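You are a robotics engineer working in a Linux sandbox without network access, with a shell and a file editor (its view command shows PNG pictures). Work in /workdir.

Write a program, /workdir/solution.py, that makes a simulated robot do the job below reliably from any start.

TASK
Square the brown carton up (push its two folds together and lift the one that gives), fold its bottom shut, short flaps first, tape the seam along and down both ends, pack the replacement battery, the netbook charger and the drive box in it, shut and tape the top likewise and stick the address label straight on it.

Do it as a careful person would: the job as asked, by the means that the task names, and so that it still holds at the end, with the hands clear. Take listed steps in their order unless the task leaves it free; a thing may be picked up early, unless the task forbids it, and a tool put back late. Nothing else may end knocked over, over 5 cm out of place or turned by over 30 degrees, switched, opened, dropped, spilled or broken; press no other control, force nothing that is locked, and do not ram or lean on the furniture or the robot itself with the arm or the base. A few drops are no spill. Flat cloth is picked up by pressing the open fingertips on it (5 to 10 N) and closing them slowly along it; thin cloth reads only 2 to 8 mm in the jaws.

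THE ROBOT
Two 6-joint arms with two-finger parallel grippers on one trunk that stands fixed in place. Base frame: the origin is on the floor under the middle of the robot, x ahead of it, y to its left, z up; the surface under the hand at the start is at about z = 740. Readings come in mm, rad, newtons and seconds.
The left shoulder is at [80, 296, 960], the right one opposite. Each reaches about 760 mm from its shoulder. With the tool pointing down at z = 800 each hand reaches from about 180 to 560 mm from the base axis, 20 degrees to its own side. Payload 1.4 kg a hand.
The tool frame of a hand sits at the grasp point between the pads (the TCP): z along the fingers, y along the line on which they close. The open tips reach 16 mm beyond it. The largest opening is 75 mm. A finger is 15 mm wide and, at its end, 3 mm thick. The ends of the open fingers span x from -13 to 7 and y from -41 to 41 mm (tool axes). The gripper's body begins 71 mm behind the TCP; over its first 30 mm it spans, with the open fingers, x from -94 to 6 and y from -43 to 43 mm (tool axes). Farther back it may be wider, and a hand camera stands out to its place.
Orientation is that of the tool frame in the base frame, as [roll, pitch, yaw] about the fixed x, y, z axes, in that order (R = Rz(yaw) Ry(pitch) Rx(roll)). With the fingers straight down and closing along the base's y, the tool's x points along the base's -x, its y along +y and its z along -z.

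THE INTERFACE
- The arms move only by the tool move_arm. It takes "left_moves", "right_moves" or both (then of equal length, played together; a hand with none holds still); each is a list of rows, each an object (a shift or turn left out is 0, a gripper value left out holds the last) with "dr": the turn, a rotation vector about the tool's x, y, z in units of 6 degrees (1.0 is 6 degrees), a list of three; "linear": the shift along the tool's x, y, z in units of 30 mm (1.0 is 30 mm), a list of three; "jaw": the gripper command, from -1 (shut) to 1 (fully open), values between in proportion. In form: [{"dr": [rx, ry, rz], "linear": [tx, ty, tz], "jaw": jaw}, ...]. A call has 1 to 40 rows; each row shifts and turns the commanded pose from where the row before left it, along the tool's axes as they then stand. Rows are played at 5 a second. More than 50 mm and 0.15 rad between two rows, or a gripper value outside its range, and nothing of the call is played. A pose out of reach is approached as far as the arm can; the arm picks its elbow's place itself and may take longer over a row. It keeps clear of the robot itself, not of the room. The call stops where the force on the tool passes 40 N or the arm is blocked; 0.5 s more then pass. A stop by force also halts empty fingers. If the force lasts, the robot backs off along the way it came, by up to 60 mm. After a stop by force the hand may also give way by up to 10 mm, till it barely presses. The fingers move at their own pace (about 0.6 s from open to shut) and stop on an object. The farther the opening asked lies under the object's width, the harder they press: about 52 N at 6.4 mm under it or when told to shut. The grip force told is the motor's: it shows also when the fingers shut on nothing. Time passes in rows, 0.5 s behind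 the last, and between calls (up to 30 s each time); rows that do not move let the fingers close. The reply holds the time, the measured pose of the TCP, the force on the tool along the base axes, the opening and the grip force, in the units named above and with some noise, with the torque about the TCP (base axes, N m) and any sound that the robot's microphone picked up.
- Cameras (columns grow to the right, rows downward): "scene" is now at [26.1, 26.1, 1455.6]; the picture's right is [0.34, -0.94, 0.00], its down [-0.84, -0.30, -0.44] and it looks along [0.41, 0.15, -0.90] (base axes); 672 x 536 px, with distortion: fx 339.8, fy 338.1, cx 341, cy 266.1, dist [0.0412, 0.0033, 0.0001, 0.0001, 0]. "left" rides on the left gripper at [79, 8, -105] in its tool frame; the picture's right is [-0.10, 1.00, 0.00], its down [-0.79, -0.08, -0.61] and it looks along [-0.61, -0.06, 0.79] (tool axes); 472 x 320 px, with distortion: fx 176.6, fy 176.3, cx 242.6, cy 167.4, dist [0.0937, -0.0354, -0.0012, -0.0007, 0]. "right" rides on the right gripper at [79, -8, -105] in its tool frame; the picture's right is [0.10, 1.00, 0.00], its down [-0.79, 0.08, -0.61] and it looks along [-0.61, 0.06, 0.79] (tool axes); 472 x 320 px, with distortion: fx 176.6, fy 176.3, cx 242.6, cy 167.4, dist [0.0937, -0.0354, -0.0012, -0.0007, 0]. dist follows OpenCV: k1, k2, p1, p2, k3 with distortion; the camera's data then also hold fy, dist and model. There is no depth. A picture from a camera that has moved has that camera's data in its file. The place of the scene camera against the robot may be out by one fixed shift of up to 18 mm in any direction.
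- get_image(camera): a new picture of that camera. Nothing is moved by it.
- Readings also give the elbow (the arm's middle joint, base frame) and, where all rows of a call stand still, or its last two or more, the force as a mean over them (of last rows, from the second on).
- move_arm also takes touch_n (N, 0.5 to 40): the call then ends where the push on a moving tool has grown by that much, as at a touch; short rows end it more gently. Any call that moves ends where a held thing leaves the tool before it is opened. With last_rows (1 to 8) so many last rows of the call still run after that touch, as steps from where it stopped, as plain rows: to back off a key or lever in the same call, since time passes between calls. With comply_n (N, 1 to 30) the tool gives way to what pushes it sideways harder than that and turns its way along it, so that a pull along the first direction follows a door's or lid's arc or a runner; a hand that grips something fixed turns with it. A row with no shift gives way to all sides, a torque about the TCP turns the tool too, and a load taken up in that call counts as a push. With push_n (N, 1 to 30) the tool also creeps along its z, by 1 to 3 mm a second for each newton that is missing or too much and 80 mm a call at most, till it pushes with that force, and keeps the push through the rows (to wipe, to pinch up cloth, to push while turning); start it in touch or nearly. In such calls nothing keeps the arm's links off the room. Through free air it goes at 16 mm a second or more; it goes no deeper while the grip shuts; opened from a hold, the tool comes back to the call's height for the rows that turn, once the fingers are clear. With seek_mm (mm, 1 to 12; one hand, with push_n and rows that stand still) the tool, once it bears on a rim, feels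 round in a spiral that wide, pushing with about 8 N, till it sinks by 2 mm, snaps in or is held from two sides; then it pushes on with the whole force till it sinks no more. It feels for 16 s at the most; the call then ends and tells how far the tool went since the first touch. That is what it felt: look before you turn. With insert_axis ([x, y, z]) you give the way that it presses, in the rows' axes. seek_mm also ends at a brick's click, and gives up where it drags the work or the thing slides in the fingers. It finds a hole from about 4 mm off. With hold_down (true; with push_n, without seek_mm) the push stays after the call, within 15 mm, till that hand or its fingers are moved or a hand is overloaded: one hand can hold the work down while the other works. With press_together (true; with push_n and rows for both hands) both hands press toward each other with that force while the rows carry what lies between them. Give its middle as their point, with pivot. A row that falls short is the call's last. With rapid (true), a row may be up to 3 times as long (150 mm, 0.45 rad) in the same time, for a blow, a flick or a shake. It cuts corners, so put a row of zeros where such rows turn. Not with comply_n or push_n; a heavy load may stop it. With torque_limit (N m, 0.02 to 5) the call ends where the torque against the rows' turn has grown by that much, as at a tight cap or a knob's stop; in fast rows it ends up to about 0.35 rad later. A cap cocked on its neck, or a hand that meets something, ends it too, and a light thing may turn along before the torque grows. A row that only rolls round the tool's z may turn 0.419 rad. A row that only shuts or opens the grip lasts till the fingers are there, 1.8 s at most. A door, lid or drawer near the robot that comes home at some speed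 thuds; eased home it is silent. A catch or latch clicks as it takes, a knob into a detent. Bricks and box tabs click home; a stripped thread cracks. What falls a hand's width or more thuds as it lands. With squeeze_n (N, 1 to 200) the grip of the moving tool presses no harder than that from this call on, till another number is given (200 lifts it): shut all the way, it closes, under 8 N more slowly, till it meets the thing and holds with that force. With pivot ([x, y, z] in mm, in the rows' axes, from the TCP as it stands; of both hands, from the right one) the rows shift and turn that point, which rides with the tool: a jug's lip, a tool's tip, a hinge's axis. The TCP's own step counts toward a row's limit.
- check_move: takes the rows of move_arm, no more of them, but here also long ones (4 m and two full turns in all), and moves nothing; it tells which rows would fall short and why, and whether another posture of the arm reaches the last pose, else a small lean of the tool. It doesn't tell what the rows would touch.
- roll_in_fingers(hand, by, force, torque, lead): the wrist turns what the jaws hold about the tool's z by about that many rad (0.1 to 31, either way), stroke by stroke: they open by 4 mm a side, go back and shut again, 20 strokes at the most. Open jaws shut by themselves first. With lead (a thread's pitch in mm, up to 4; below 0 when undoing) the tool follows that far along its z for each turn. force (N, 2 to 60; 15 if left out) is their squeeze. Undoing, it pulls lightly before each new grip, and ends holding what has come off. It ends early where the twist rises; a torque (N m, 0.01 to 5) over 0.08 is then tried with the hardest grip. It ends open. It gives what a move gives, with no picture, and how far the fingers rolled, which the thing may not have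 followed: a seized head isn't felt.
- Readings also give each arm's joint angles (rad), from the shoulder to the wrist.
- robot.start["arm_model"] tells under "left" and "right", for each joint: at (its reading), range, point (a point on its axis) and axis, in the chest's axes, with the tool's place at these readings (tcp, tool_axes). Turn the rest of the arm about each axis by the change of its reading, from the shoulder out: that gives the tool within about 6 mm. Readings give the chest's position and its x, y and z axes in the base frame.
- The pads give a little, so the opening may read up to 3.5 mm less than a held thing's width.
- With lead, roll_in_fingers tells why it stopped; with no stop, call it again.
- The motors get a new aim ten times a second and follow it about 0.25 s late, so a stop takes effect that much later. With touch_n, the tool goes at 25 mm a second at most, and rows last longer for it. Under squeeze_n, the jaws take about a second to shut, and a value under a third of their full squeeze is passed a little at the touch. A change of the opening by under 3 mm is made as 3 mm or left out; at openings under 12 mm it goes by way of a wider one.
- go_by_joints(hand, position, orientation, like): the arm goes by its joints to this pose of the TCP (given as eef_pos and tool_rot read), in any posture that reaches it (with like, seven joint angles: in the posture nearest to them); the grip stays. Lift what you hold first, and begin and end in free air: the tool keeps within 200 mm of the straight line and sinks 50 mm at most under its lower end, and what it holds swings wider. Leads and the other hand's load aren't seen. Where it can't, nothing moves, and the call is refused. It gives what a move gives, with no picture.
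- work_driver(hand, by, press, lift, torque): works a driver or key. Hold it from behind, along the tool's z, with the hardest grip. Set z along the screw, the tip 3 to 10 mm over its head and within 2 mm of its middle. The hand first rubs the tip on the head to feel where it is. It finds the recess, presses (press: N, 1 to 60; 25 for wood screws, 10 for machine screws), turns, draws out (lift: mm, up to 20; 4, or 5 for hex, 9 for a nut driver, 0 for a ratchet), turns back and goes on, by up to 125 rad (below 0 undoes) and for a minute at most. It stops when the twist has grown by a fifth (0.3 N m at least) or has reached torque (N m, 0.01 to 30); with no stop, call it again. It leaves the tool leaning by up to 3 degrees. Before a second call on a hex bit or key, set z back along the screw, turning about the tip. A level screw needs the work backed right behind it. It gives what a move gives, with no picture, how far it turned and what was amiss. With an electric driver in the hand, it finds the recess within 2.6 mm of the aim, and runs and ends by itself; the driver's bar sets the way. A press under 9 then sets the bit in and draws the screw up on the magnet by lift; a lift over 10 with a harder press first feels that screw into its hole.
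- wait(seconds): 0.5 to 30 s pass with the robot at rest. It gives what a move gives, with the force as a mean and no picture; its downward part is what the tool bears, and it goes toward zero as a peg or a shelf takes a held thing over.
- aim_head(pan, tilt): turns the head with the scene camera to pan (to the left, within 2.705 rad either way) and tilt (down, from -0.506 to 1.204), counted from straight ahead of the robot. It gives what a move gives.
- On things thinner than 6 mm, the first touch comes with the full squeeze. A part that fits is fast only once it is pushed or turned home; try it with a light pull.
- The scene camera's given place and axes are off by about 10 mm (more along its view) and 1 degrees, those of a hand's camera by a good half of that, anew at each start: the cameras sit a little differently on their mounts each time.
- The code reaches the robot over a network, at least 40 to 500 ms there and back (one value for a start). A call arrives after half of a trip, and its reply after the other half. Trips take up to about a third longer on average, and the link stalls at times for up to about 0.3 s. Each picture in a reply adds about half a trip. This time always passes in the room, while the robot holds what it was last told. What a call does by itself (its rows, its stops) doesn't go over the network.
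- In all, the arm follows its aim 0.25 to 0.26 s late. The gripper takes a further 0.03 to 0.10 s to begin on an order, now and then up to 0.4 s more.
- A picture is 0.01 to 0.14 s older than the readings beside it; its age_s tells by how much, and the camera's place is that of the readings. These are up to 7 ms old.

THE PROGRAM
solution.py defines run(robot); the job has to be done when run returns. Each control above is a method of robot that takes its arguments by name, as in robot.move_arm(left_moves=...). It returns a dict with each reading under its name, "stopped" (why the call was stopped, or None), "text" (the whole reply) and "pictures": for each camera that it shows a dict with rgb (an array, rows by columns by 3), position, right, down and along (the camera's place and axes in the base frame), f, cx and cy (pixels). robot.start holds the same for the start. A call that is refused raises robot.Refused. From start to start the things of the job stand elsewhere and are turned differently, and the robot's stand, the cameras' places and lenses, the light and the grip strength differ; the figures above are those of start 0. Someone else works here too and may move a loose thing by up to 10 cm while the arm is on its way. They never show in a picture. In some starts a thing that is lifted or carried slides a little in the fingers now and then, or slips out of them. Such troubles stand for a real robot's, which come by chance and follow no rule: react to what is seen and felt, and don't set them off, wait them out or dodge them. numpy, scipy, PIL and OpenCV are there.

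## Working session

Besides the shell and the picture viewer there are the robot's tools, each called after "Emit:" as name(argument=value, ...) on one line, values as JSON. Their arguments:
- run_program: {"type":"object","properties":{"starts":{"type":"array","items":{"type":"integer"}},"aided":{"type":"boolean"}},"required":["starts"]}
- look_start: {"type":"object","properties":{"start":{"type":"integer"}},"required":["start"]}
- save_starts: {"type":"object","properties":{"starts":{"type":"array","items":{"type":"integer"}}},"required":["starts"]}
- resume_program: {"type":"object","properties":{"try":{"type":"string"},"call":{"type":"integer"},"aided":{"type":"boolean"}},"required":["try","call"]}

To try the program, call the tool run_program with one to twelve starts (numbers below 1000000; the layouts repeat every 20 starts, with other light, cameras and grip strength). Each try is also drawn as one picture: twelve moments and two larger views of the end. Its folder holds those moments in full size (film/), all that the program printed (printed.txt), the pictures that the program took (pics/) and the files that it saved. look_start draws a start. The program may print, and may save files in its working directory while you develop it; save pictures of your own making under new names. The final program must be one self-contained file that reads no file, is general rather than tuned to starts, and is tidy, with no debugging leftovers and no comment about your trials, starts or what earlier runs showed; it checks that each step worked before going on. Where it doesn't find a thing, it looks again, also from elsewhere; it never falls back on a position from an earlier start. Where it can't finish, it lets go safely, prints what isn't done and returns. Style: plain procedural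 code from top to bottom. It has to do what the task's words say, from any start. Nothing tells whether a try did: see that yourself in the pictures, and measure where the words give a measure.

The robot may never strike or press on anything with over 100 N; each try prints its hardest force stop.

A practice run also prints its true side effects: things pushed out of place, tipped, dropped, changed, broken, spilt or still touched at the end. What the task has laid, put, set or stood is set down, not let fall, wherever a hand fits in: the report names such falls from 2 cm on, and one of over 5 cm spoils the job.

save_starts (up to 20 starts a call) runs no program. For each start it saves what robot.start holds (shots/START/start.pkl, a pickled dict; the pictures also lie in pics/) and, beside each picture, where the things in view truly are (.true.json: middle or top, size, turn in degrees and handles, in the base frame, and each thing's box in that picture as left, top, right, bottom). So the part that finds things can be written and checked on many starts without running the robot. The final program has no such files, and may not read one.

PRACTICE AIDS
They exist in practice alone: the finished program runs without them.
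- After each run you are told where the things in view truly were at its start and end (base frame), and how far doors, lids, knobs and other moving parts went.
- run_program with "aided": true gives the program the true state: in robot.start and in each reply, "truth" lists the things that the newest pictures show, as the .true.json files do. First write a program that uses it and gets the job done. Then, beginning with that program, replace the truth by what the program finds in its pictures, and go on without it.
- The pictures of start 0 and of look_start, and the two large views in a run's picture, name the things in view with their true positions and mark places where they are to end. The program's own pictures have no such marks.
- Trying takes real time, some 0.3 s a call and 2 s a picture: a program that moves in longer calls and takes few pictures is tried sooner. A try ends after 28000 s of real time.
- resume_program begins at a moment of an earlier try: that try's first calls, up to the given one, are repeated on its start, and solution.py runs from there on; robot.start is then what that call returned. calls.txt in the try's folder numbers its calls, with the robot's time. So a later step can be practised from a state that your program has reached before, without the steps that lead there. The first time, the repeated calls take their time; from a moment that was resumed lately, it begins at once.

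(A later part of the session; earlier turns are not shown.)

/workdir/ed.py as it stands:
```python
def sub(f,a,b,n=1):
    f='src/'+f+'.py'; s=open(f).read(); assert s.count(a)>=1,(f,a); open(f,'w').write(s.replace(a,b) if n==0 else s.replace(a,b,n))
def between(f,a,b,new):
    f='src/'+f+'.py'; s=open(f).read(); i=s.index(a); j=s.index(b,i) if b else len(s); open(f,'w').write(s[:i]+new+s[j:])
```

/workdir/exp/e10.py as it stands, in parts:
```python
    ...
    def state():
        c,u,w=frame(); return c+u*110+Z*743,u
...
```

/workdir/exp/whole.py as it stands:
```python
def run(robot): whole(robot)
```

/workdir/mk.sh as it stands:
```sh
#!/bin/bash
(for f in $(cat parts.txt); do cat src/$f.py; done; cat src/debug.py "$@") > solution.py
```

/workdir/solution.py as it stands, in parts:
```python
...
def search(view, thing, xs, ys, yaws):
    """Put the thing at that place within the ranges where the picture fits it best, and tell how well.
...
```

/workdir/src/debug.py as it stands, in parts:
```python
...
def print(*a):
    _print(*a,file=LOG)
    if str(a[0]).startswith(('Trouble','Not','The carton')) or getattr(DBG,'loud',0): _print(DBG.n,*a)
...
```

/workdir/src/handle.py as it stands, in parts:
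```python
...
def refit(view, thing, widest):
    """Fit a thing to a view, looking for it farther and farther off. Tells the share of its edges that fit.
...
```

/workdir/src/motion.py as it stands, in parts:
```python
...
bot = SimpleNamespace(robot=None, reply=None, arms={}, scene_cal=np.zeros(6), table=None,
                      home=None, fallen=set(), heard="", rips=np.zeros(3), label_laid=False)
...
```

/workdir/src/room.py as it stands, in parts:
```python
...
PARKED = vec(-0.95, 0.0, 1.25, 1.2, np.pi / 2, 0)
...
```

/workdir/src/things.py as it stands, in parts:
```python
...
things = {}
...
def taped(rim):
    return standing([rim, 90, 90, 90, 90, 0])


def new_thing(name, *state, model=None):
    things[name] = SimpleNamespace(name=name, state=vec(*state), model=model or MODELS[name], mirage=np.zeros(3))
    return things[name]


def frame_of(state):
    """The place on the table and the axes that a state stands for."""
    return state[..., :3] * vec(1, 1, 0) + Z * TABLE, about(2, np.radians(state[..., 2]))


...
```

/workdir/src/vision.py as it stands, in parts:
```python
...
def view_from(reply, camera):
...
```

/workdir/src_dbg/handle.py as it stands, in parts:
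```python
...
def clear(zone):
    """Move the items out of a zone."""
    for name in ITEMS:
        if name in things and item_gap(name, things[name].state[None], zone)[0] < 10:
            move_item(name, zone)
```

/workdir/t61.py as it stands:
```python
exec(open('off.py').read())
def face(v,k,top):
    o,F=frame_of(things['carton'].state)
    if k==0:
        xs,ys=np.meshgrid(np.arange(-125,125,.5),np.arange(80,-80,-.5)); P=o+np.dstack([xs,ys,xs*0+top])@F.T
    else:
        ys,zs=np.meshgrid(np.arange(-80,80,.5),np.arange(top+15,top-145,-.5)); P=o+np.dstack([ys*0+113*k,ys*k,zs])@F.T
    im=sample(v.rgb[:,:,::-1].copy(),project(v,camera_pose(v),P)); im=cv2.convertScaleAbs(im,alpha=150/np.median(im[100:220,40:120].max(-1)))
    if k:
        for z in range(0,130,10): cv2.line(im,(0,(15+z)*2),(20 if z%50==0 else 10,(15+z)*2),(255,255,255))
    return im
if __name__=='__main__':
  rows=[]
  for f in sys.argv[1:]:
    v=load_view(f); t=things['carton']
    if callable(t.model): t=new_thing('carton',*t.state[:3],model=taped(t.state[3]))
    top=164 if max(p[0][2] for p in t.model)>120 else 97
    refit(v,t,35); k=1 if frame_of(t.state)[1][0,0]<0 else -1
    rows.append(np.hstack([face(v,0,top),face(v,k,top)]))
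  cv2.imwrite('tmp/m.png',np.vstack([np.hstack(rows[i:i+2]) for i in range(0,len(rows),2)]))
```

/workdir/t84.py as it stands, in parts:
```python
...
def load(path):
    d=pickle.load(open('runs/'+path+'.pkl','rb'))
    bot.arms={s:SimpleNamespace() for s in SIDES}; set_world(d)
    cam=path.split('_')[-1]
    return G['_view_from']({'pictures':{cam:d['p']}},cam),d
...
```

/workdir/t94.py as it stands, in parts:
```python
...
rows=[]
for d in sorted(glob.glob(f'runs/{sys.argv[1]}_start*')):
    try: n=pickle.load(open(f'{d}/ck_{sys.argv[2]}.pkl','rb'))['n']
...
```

View /workdir/tmp/m3.png

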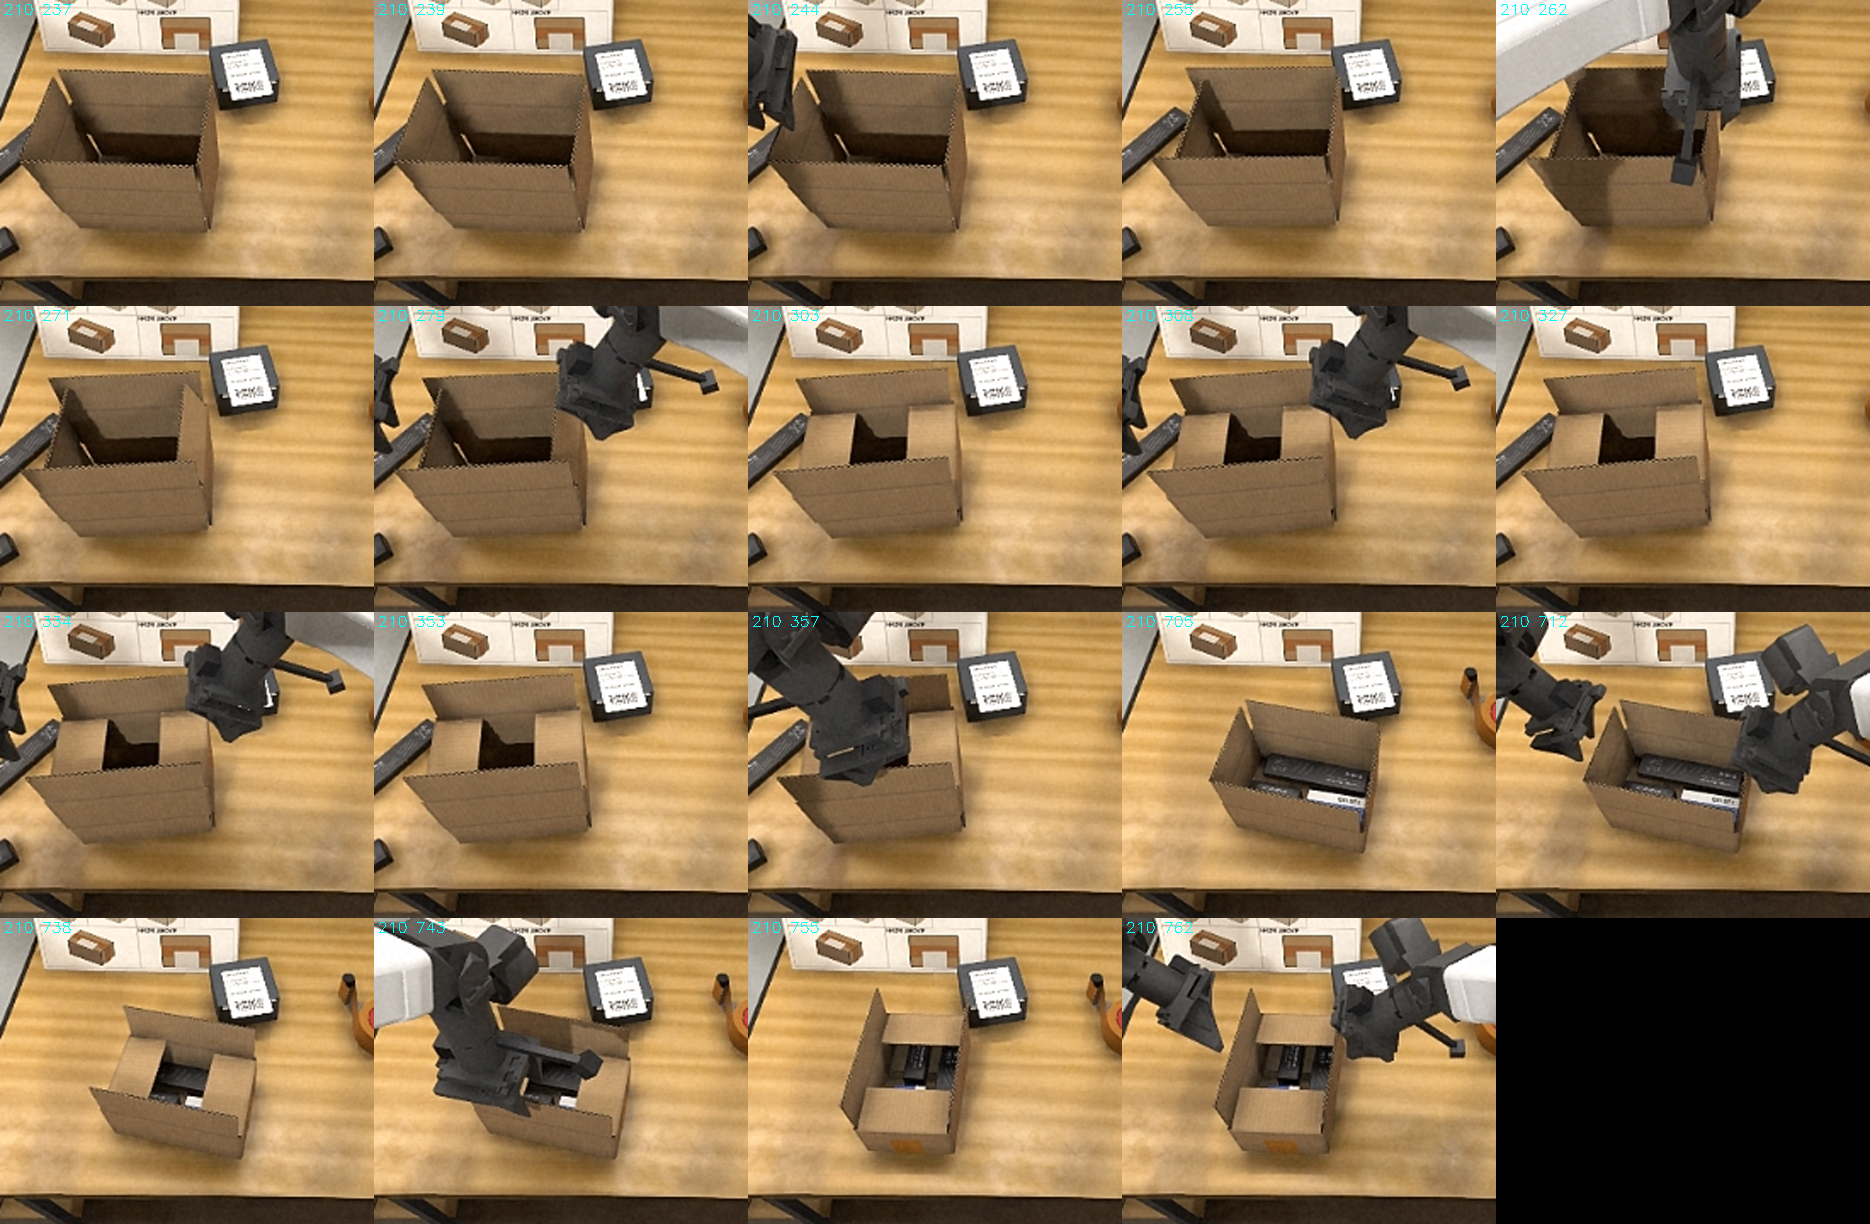

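```bash
cd /workdir; python - <<'E'
import re,glob
names=set(re.findall(r'^(?:def )?(\w+)(?:\(| ?=)',open('src/debug.py').read(),re.M)); s=open('solution.py').read()
print([n for n in names if re.search(r'^(def %s\(|%s =)'%(n,n),s,re.M)])
for st,lo,hi in ((210,255,335),(211,325,410),(214,235,305)):
    L=[l.split() for l in open(f'runs/110_start{st}/calls.txt') if l[0].isdigit()]
    print(st,' '.join(f"{l[0]}{'' if l[3]=='move_arm' else l[3][:5]}:{float(l[1])-float(k[1]):.1f}" for k,l in zip(L,L[1:]) if lo<=int(l[0])<=hi))
E
grep -n "def flap_move" -A16 src/fold.py; for s in 190 191 194; do awk '/===== 4 /{f=1} /checkpoint 5 /{f=0} f' runs/10[789]_start$s/log.txt | cut -c1-150; done; sed -n 161,192p src/motion.py
```

```text
['call', 'view_from']
210 255:1.5 256:1.5 257:1.5 258:1.5 259:1.5 260:1.5 261wait:1.7 262:2.5 263:2.1 264:6.3 265:6.9 266:0.9 267wait:1.2 268get_i:0.1 269:7.2 270:6.9 271:1.3 272wait:1.2 273get_i:0.1 274:4.3 275:1.6 276:1.5 277:1.6 278:1.5 279:1.5 280:1.5 281:1.5 282:1.5 283:1.5 284wait:1.7 285:2.5 286:1.9 287:6.3 288:6.9 289:0.9 290wait:1.2 291get_i:0.2 292:7.0 293:7.0 294:1.2 295:1.3 296:1.3 297wait:1.2 298get_i:0.2 299:5.3 300:1.5 301:1.5 302:1.5 303:1.5 304:1.5 305:1.5 306:1.5 307:1.5 308:1.5 309wait:1.7 310:2.5 311:1.9 312:6.3 313:6.9 314:1.1 315wait:1.2 316get_i:0.1 317:7.4 318:1.3 319wait:1.1 320get_i:0.2 321:2.7 322:1.3 323:3.2 324:4.6 325:1.2 326:1.9 327:2.6 328:7.0 329:1.1 330wait:1.1 331get_i:0.2 332:4.3 333:6.7 334:1.3 335:1.3
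211 325:1.5 326:1.6 327:1.4 328:1.5 329:1.5 330:1.4 331wait:1.7 332:2.4 333:1.9 334:7.0 335:6.9 336:1.1 337wait:1.2 338get_i:0.1 339:7.1 340:6.9 341:1.2 342:1.3 343:1.2 344:1.3 345wait:1.1 346get_i:0.2 347:5.1 348:1.4 349:1.5 350:1.5 351:1.4 352:1.5 353:1.4 354:1.5 355:1.5 356:1.4 357wait:1.7 358:2.5 359:1.9 360:6.9 361:6.9 362:1.0 363wait:1.2 364get_i:0.1 365:7.6 366:3.6 367:1.3 368wait:1.1 369get_i:0.2 370:3.5 371:1.3 372:3.3 373:6.3 374:1.3 375:1.2 376:1.3 377:1.4 378:2.5 379:6.9 380:1.2 381wait:1.2 382get_i:0.1 383:8.2 384:1.9 385:1.2 386wait:1.2 387get_i:0.1 388:2.8 389:1.3 390:1.2 391:1.3 392:1.2 393:3.4 394:1.9 395:1.2 396:1.3 397:1.4 398:2.5 399:6.5 400wait:1.1 401get_i:0.2 402:4.9 403:6.3 404:1.3 405:1.2 406wait:1.2 407get_i:0.1 408:3.3 409:1.3 410:1.2
214 235wait:1.6 236:2.5 237:1.9 238:4.9 239:6.4 240wait:1.2 241get_i:0.2 242:7.7 243:1.1 244:1.2 245wait:1.2 246get_i:0.2 247:3.8 248:1.3 249:1.3 250:1.3 251:3.2 252:2.9 253:1.3 254:1.3 255:2.5 256:6.9 257:1.5 258wait:1.2 259get_i:0.2 260:5.3 261:6.7 262:1.3 263:1.3 264:1.2 265:1.3 266wait:1.2 267get_i:0.2 268:4.1 269:1.6 270:1.5 271:1.5 272:1.5 273:1.5 274:1.6 275:1.5 276:1.5 277:1.5 278wait:1.7 279:2.5 280:1.9 281:5.5 282:6.1 283wait:1.2 284get_i:0.1 285:7.6 286:3.3 287:1.3 288:1.3 289wait:1.2 290get_i:0.2 291:2.6 292:1.3 293:1.3 294:1.3 295:1.3 296:3.1 297:4.3 298:1.3 299:1.3 300:2.5 301:6.9 302wait:1.2 303get_i:0.1 304:13.1 305:6.7
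189:def flap_move(arm, state, flap, R, last, angle):
190-    """The move that takes a flap on from one angle to the next, with the push that it is felt to need."""
191-    inward = frame_of(state)[1] @ hinges(0)[flap][1]
192-    rest = state[4 + flap]
193-    angles, newtons = ([rest, 45 + max(rest, 0) * 0.6], [0, 5.6]) if flap < 2 else ([0, 18, 30], [0, 8.5, 7.5])
194-    before, after = np.interp([last, angle], angles, newtons)
195-    push = turn(np.cross(Z, inward), angle - last) @ (0.75 * felt(arm) + 0.25 * before * flap_axes(inward, last)[1])
196-    along, onward = flap_axes(inward, angle)
197-    push = push + (after - before) * onward - along * (push @ along) / 2
198-    path = tip_path(state, R, [on_flap(state[3], flap, a) for a in np.linspace(last, angle, 4)[1:]])
199-    return arm, path, push * min(1, 14 / size(push))
200-
201-
202-def come_to_flaps(choose, flaps, jaw):
203-    """Bring the fingers before two opposite flaps. Tells the arm, its flap and its orientation for each."""
204-    carton = things["carton"]
205-    for _ in range(4):
===== 4 fold the bottom's short flaps t 506.5
  [217] refit leaflet scene 0.55 [819.3 215.3 -90. ]
  [217] refit carton scene 0.58 [325.1 179.1 -89.8 161.   -2.    2.3   5.1 -11.4   3.2]
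  [222] refit carton scene 0.53 [325.  178.8 -90.5 161.   -3.7   2.1   5.3 -12.2   1.9]
  [232] refit carton scene 0.53 [336.3 171.1 -84.5 161.   23.4   2.2   2.7  -9.4   3.6]
  [232] locate carton scene 16 [336.3 171.1 -84.5 161.   23.4   2.2   2.7  -9.4   3.6]
  [232] break_flap 0 [336.3 171.1 -84.5 161.   23.4   2.2   2.7  -9.4   3.6]
  [240] refit carton scene 0.56 [336.7 173.8 -85.8 161.   23.3   2.2   2.6  -7.2   1.3]
  [249] refit carton scene 0.58 [330.6 179.2 -80.6 161.   22.3  22.    3.2  -9.3   1. ]
  [249] break_flap 1 [330.6 179.2 -80.6 161.   22.3  22.    3.2  -9.3   1. ]
  [257] refit carton scene 0.55 [330.1 178.9 -80.6 161.   21.4  21.5   3.6 -12.9   0.8]
  [275] fold_short_flaps True [89.1 89.6  3.2 -9.3]
#275 done
===== 4 fold the bottom's short flaps t 708.9
  [295] locate carton scene 13 [366.9 -82.2 -85.4 161.   21.6   1.5   2.8  -7.5   5.5]
  [295] break_flap 0 [366.9 -82.2 -85.4 161.   21.6   1.5   2.8  -7.5   5.5]
  [309] break_flap 1 [361.8 -76.4 -81.6 161.   21.6  21.4   3.2  -7.3   4.2]
  [334] fold_short_flaps True [88.6 89.6  3.2 -7.3]
#334 done
===== 4 fold the bottom's short flaps t 729.5
  [293] refit leaflet scene 0.51 [714.3 223.8 -87.7]
  [307] break_flap 0 [407.1 107.6 -72.1 161.   22.7  -2.8   0.8  -2.5   3.3]
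  [312] settle l [ 16. -16.  14.]
  [323] locate carton scene 28 [394.7 131.4 -65.8 161.   21.5  20.7   0.9 -11.7   5.4]
  [323] break_flap 1 [394.7 131.4 -65.8 161.   21.5  20.7   0.9 -11.7   5.4]
  [339] drag [382.   73.1 107.5] [379.5  70.7 -72.6 161.   21.1  21.    0.  -12.4   5.4]
  [365] fold_short_flaps True [ 88.4  83.4   0.  -12.4]
#365 done
def play(arms, rows, **options):
    """Play rows. Tells why they stopped or fell short, if they did; the hands then start afresh from where they are.

    The robot also takes a soft arm for blocked that has reached its goal under a load, and drops all aims; they are given again."""
    reply = call("move_arm", **rows, **options)
    stopped = reply["stopped"] or next((reply[key] for key in reply if "out of reach" in key), None)
    ended_blocked = stopped and "blocked" in stopped and "row %d " % len(rows[arms[0].side + "_moves"]) in stopped
    if ended_blocked and all(regain(arm) for arm in bot.arms.values()) and all(lag(arm) < 30 for arm in arms):
        stopped = None
    for arm in () if not stopped else bot.arms.values() if reply["stopped"] else arms:
        take_aim(arm, reply["stopped"] and not ended_blocked)
    for arm in bot.arms.values():
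        if arm.held and arm.width < arm.held.width - 9:
            raise Trouble("the %s slipped out of the hand" % dropped(arm))
    return stopped


def add_rows(rows, arms, aims, jaws):
    parts = max(row_count(arm.aim, aim) for arm, aim in zip(arms, aims))
    for arm, aim, jaw in zip(arms, aims, jaws):
        poses = [blend(arm.aim, aim, k / parts) for k in range(parts + 1)]
        rows.setdefault(arm.side + "_moves", []).extend(row_between(a, b, jaw) for a, b in zip(poses, poses[1:]))
        arm.aim = aim


def learn_bias(arm, q_before, aim, drive):
    """Keep what a move has shown of how far the aim must lie off the joints."""
    lead, band = inverse(arm.side, *aim)[0] - arm.q - extra_aim(arm, arm.q, arm.push), stiction(arm, arm.q, arm.push)
    driven = ((arm.q - q_before) * drive > 0.002) | ((joints_for(arm, *arm.goal)[0] - arm.q) * drive > 0.002)
    arm.bias = np.where(driven, lead - drive * band, np.clip(arm.bias, lead - band, lead + band))
```

```bash
cd /workdir; export OMP_NUM_THREADS=1 OPENBLAS_NUM_THREADS=1; cat > t98.py <<'E'
"""t98.py RUN: from the pics of a pure run: bottom tape (tmp/m1.png), end (tmp/m2.png), contents (tmp/m3.png)"""
__name__='x'; exec(open('t61.py').read())
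import json
bot.table=(200.,400.)
for a in bot.arms.values(): a.q=PARKED.copy()
def pic(f):
    p=json.load(open(f[:-3]+'json')); p['rgb']=cv2.imread(f)[:,:,::-1].copy()
    v=view_from({'pictures':{'scene':p}},'scene'); v.rgb=p['rgb']; return v
def shown(f,rim,tag):
    best=None
    for y in (-10,110):
        v=pic(f); things.clear(); t=new_thing('carton',415,y,167,model=taped(rim)); fit=refit(v,t,90)
        if not best or fit>best[0]: best=fit,v,t
    _,v,t=best; things['carton']=t; k=1 if frame_of(t.state)[1][0,0]<0 else -1
    im=cv2.resize(np.hstack([face(v,0,rim+3),face(v,k,rim+3)]),None,fx=.62,fy=.62,interpolation=cv2.INTER_AREA); cv2.putText(im,tag,(3,14),0,.5,(255,255,0)); return im
A,B,C=[],[],[]
for d in sorted(glob.glob(f'runs/{sys.argv[1]}_start*')):
    fs=sorted(glob.glob(d+'/pics/*.png'),key=lambda f:int(f.split('/')[-1].split('_')[0])); cam=[f[:-4].split('_')[-1] for f in fs]; n=[int(f.split('/')[-1].split('_')[0]) for f in fs]
    T=[i for i in range(3,len(fs)) if cam[i-2:i+1]==['right','left','scene'] and n[i]-n[i-2]<7]
    k=np.argmax(np.diff([n[i] for i in T])); tag=d.split('start')[1]
    A.append(shown(fs[cam.index('scene',T[k]+1)],161,tag)); B.append(shown(fs[-1],94,tag))
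    last=max(i for i in range(T[k+1]) if cam[i]!='scene' and n[i]<n[T[k+1]]-85)
    im=cv2.resize(cv2.imread(fs[cam.index('scene',last)])[190:380,200:440],None,fx=1.6,fy=1.6,interpolation=cv2.INTER_CUBIC); im=(255*(im/255)**.75).astype('u1'); cv2.putText(im,tag,(3,14),0,.5,(255,255,0)); C.append(im)
for rows,f,m in ((A,'m1',3),(B,'m2',3),(C,'m3',4)):
    while len(rows)%m: rows.append(rows[0]*0)
    cv2.imwrite(f'tmp/{f}.png',np.vstack([np.hstack(rows[i:i+m]) for i in range(0,len(rows),m)]))
E
python t98.py 110 | grep -v refit | tail
```

```text
(no output)
```

View /workdir/tmp/m1.png

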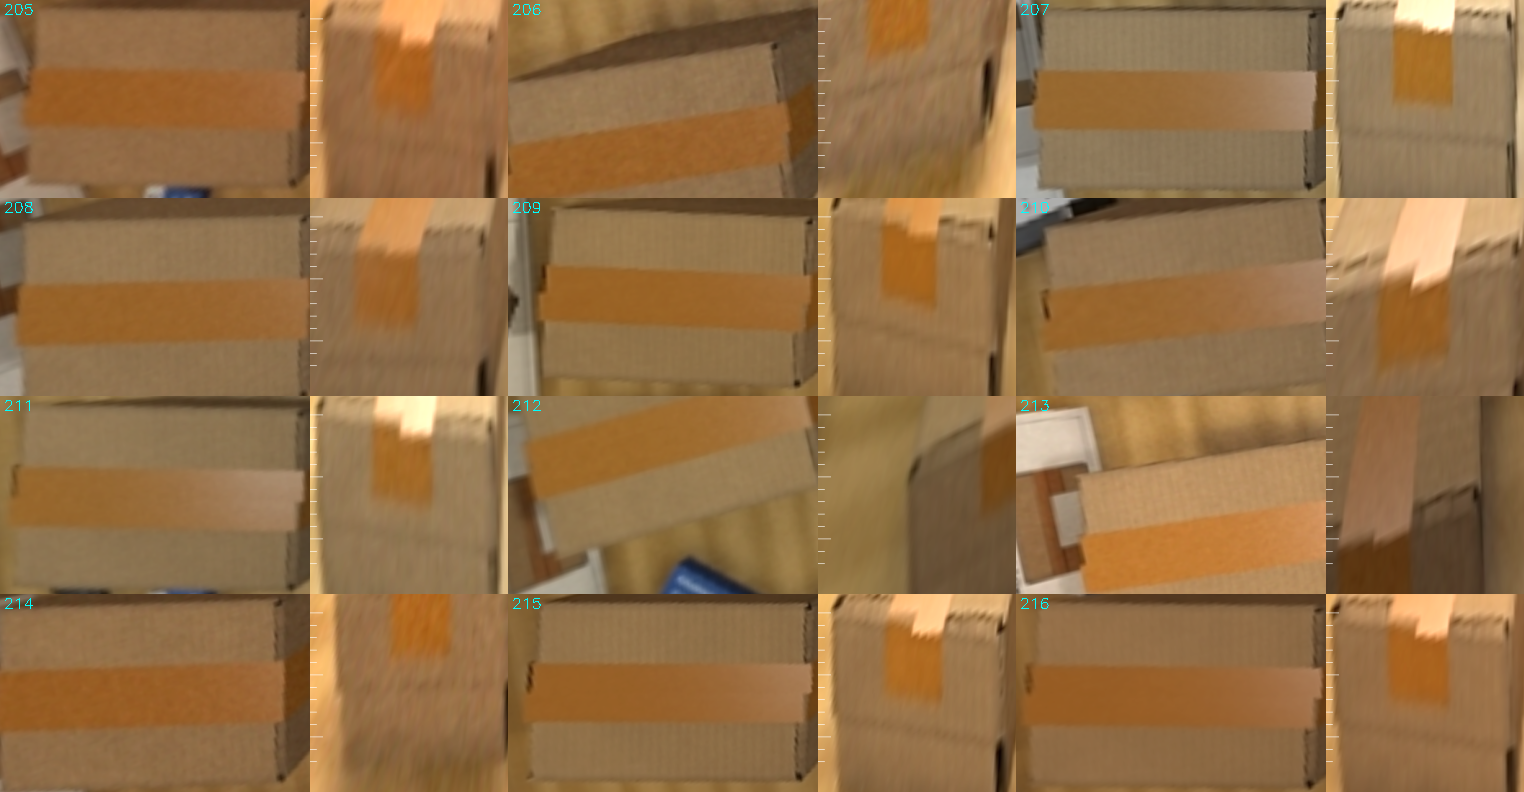

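View /workdir/tmp/m2.png

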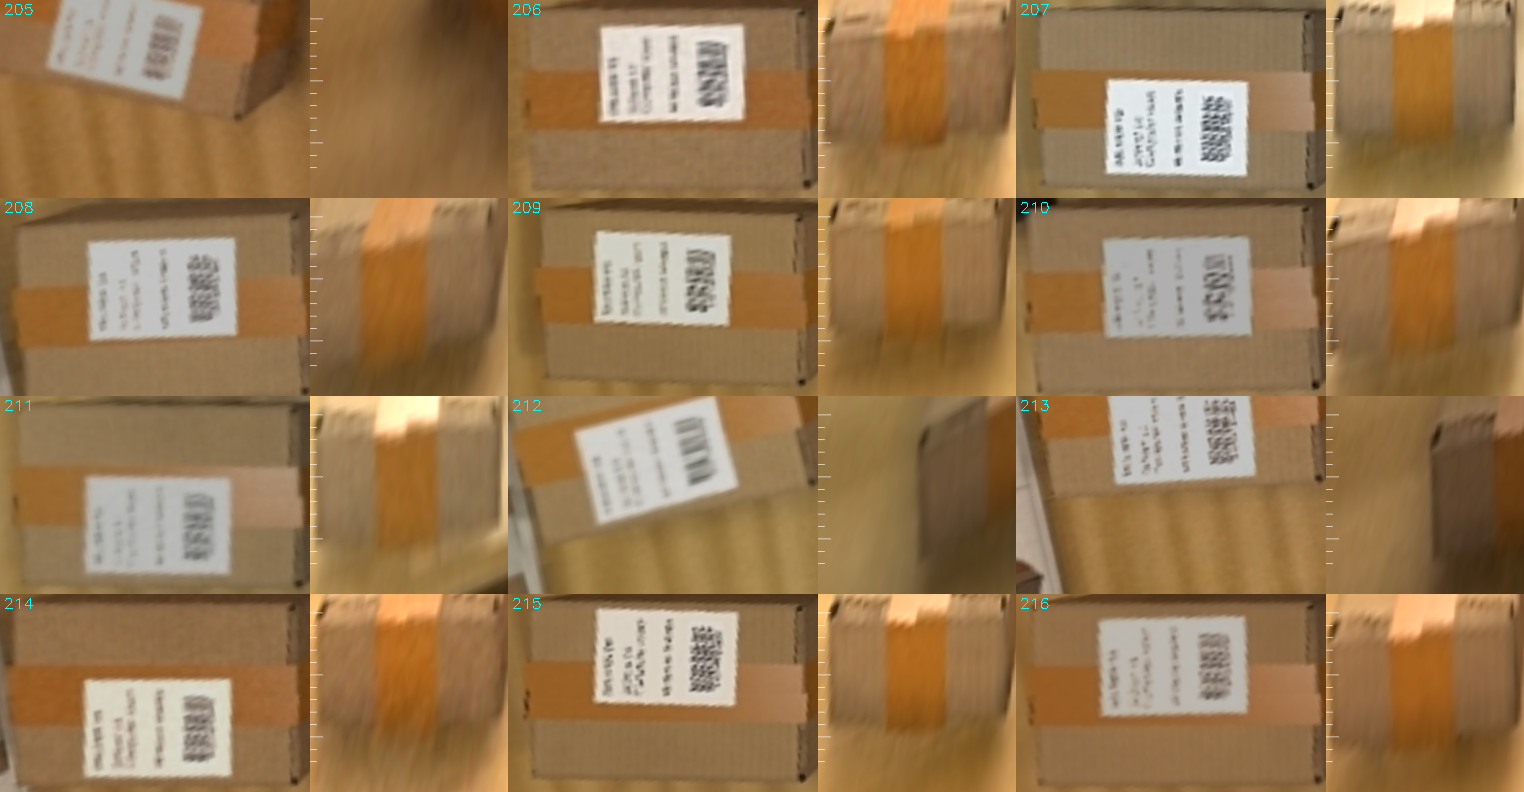

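View /workdir/tmp/m3.png

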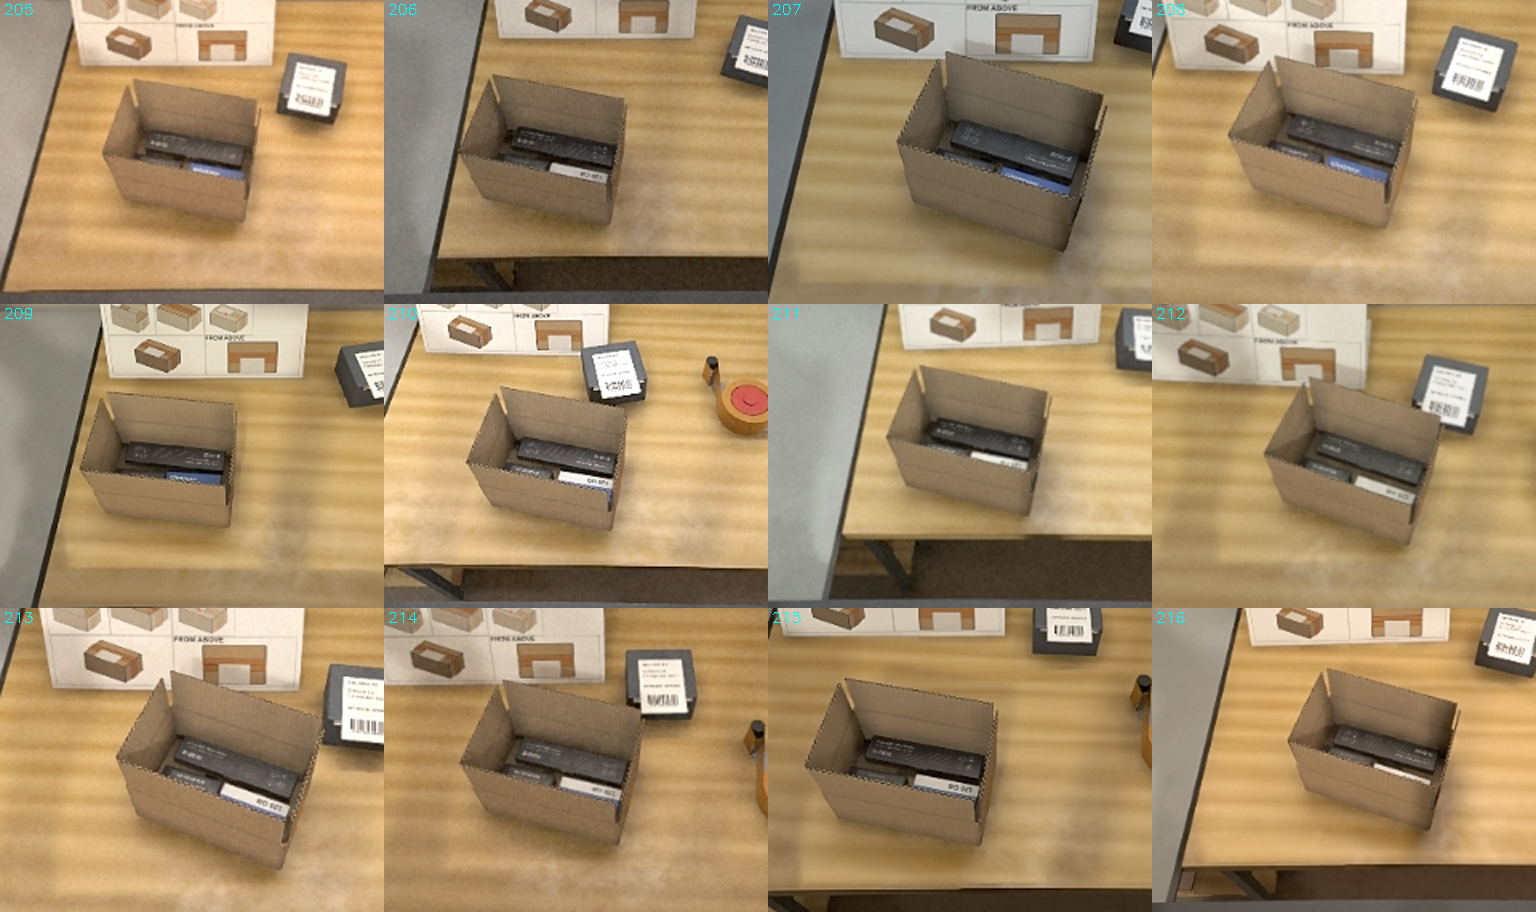

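```bash
cd /workdir && cmp solution.py final_110.py && wc -l solution.py && grep -n "def fold_short_flaps" -A 75 src/fold.py
```

```text
2988 solution.py
226:def fold_short_flaps():
227-    """Fold both short flaps far in at once, or down on what is packed, so that they spring back to level."""
228-    carton = things["carton"]
229-    for flap in (0, 1) * 3:
230-        if carton.state[3] > 120 and carton.state[4 + flap] < 14:
231-            break_flap(flap)
232-    hands = come_to_flaps(short_flap_tools, (0, 1), 40)
233-    state = carton.state
234-    first = int(np.clip(min(state[4:6]), 0, 80) // 10 * 10)
235-
236-    def sweep(angles):
237-        follow(*[(arm, tip_path(state, R, [on_flap(state[3], flap, a) for a in angles(flap)]), np.zeros(3)) for arm, flap, R in hands],
238-               learn=False, rest=0)
239-
240-    sweep(lambda flap: np.linspace(-22, first, 5 + first // 6))
241-    reached, going = np.zeros(2), hands
242-    angles = list(range(first, 141, 10)) + [148, 148]
243-    for last, angle in zip(angles, angles[1:]):
244-        if not going or follow(*[flap_move(arm, state, flap, R, last, angle) for arm, flap, R in going], learn=False):
245-            break
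246-        for arm, flap, _ in going:
247-            reached[flap] = angle - max(lag(arm) - 4, 0)
248-        going = [hand for hand in going if lag(hand[0]) < (25 if angle < 125 else 11)]
249-        if len(going) < 2 and angle < 125:
250-            break
251-    call("wait", seconds=1)
252-    state[4:6] = np.maximum(state[4:6], sprung_back(reached))
253-    sweep(lambda flap: np.linspace(reached[flap] - 8, max(reached[flap] - 90, -20), 9))
254-    leave_flaps(hands)
255-    return min(reached) > 128
256-
257-
258-def crease(hand, backer, far):
259-    """Fold a long flap to an angle, with the other hand behind the carton."""
260-    (arm, flap, R), (anvil, opposite, anvil_R), state = hand, backer, things["carton"].state
261-    angles = [a for a in (0, 5, 10, 15, 21, 27, 34, 44, 55, 65, 75, 85, 92, 92) if min(state[4 + flap], 40) - 6 < a <= far]
262-    before, at = tip_path(state, R, [on_flap(state[3], flap, angles[0] + a) for a in (-25, 0)])
263-    slope = np.tan(np.radians(state[4 + opposite] + 8)) if state[4 + opposite] < 35 else 0.1
264-    near, backing = tip_path(state, anvil_R, [behind(state[3], opposite, state[4 + opposite], off) for off in (20, 4)])
265-    inward = frame_of(state)[1] @ hinges(0)[flap][1]
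266-    follow((arm, line(arm.goal, before, 10)), (anvil, line(anvil.goal, near, 10)))
267-    settle(arm, anvil)
268-    follow((arm, line(before, at, 6)), (anvil, line(near, backing, 6)))
269-    for last, angle in zip(angles, angles[1:]):
270-        move = flap_move(arm, state, flap, R, last, angle)
271-        went = not follow(move, (anvil, [backing], -(inward + Z * slope) * max(move[2] @ inward, 0)), learn=False) and lag(arm) < 24
272-        if not went:
273-            break
274-    if went and far > 90:
275-        call("wait", seconds=2)
276-    state[4 + flap] = went * np.interp(far, [34, 92], [16, 53])
277-    path = tip_path(state, R, [on_flap(state[3], flap, a) for a in np.linspace(angle, state[4 + flap] - 20, 7)[1:]])
278-    follow((arm, path, np.zeros(3)), (anvil, [backing] * 4 + line(backing, near, 8), np.zeros(3)), learn=False)
279-
280-
281-def fold_long_flaps():
282-    """Crease the long flaps so that they stay half shut.
283-
284-    A push on a stiff flap tips the empty carton unless it is backed as high up, so there the first flap is only broken
285-    until the second is done. A flap that catches on the edge of a short one is free once the other has pressed that down."""
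286-    first, second = sorted(come_to_flaps(long_flap_tools, (2, 3), 0), key=lambda hand: hand[1])
287-    state = things["carton"].state
288-    for hand, backer, far in ((first, second, 34 if state[3] > 120 else 92), (second, first, 92), (first, second, 92)):
289-        if state[4 + hand[1]] < far * 0.45:
290-            crease(hand, backer, far)
291-    leave_flaps((first, second))
292-    return min(state[6:8]) > 41
```

```bash
cd /workdir && export OMP_NUM_THREADS=1 OPENBLAS_NUM_THREADS=1 && cp src/fold.py tmp/fold_110.py && cat > tmp/e.py <<'EOF'
from ed import *
sub('fold', "(25 if angle < 125 else 11)]", "(25 if angle < 125 else 11 if state[3] < 120 else 18)]")
sub('fold', "return min(reached) > 128", "return min(reached) > (128 if first < 60 else 110)")
EOF
PYTHONPATH=. python tmp/e.py && diff tmp/fold_110.py src/fold.py; cat alldry.sh; cat final.sh; grep -n "fold_short_flaps" -B12 -A25 src/main.py | head -120
```

```text
248c248
<         going = [hand for hand in going if lag(hand[0]) < (25 if angle < 125 else 11)]
---
>         going = [hand for hand in going if lag(hand[0]) < (25 if angle < 125 else 11 if state[3] < 120 else 18)]
255c255
<     return min(reached) > 128
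---
>     return min(reached) > (128 if first < 60 else 110)
#!/bin/bash
export OMP_NUM_THREADS=1 OPENBLAS_NUM_THREADS=1
echo "$@" | tr ' ' '\n' | xargs -P2 -I{} sh -c 'python dry.py {} > tmp/d{}.txt 2>&1'
for s in "$@"; do echo "L$s moves $(grep -c '^move ' tmp/d$s.txt) $(tail -1 tmp/d$s.txt) | $(grep '^work' tmp/d$s.txt | cut -c1-70)"; grep '!!\|Trouble\|Not done\|Error' tmp/d$s.txt | grep -v "take_label.*fixed -\?[0-2] " | cut -c1-150 | head -6; done
#!/bin/bash
(for f in $(cat parts.txt); do cat src/$f.py; done) > solution.py
35-        if open_carton(force):
36-            return
37-    raise Trouble("the carton does not open")
38-
39-
40-def stand_on_end():
41-    carton = things["carton"]
42-    if carton.model is lying and not stand_up(bot.work if carton.state[3] > 120 else packing_place()):
43-        raise Trouble("the jaws missed or lost the carton's flap")
44-
45-
46-def shut_short_flaps():
47:    if not fold_short_flaps():
48-        raise Trouble("a short flap did not go down")
49-
50-
51-def shut_long_flaps():
52-    if not fold_long_flaps():
53-        raise Trouble("a long flap did not go down")
54-
55-
56-def ready_the_gun():
57-    turn_gun(ready_place())
58-
59-
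60-def put_the_gun_back():
61-    turn_gun(bot.home)
62-
63-
64-STEPS = (("find the things", survey),
65-         ("plan the work", plan_places),
66-         ("make room", make_room),
67-         ("square the carton up", square_up),
68-         ("stand it bottom up", stand_on_end),
69-         ("fold the bottom's short flaps", shut_short_flaps),
70-         ("fold the bottom's long flaps", shut_long_flaps),
71-         ("lay the tape gun ready", ready_the_gun),
72-         ("tape the bottom", tape),
```

```bash
cd /workdir && export OMP_NUM_THREADS=1 OPENBLAS_NUM_THREADS=1 && ./mk.sh exp/whole.py && timeout 560 ./alldry.sh 10 14; ./final.sh; python tmp/unused.py; diff final_110.py solution.py; python -c "import ast;ast.parse(open('solution.py').read())"
```

```text
L10 moves 0 dry end, calls 475 cpu 41 | 
L14 moves 0 dry end, calls 466 cpu 41 | 
   !! 427 ['take_label', 'wrapped', 'apply_label'] ['l'] margin 38 trunk 99 arms 99 fixed 3 
unused ['run'] dups set()
[] 2989
2091c2091
<         going = [hand for hand in going if lag(hand[0]) < (25 if angle < 125 else 11)]
---
>         going = [hand for hand in going if lag(hand[0]) < (25 if angle < 125 else 11 if state[3] < 120 else 18)]
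2098c2098
<     return min(reached) > 128
---
>     return min(reached) > (128 if first < 60 else 110)
```

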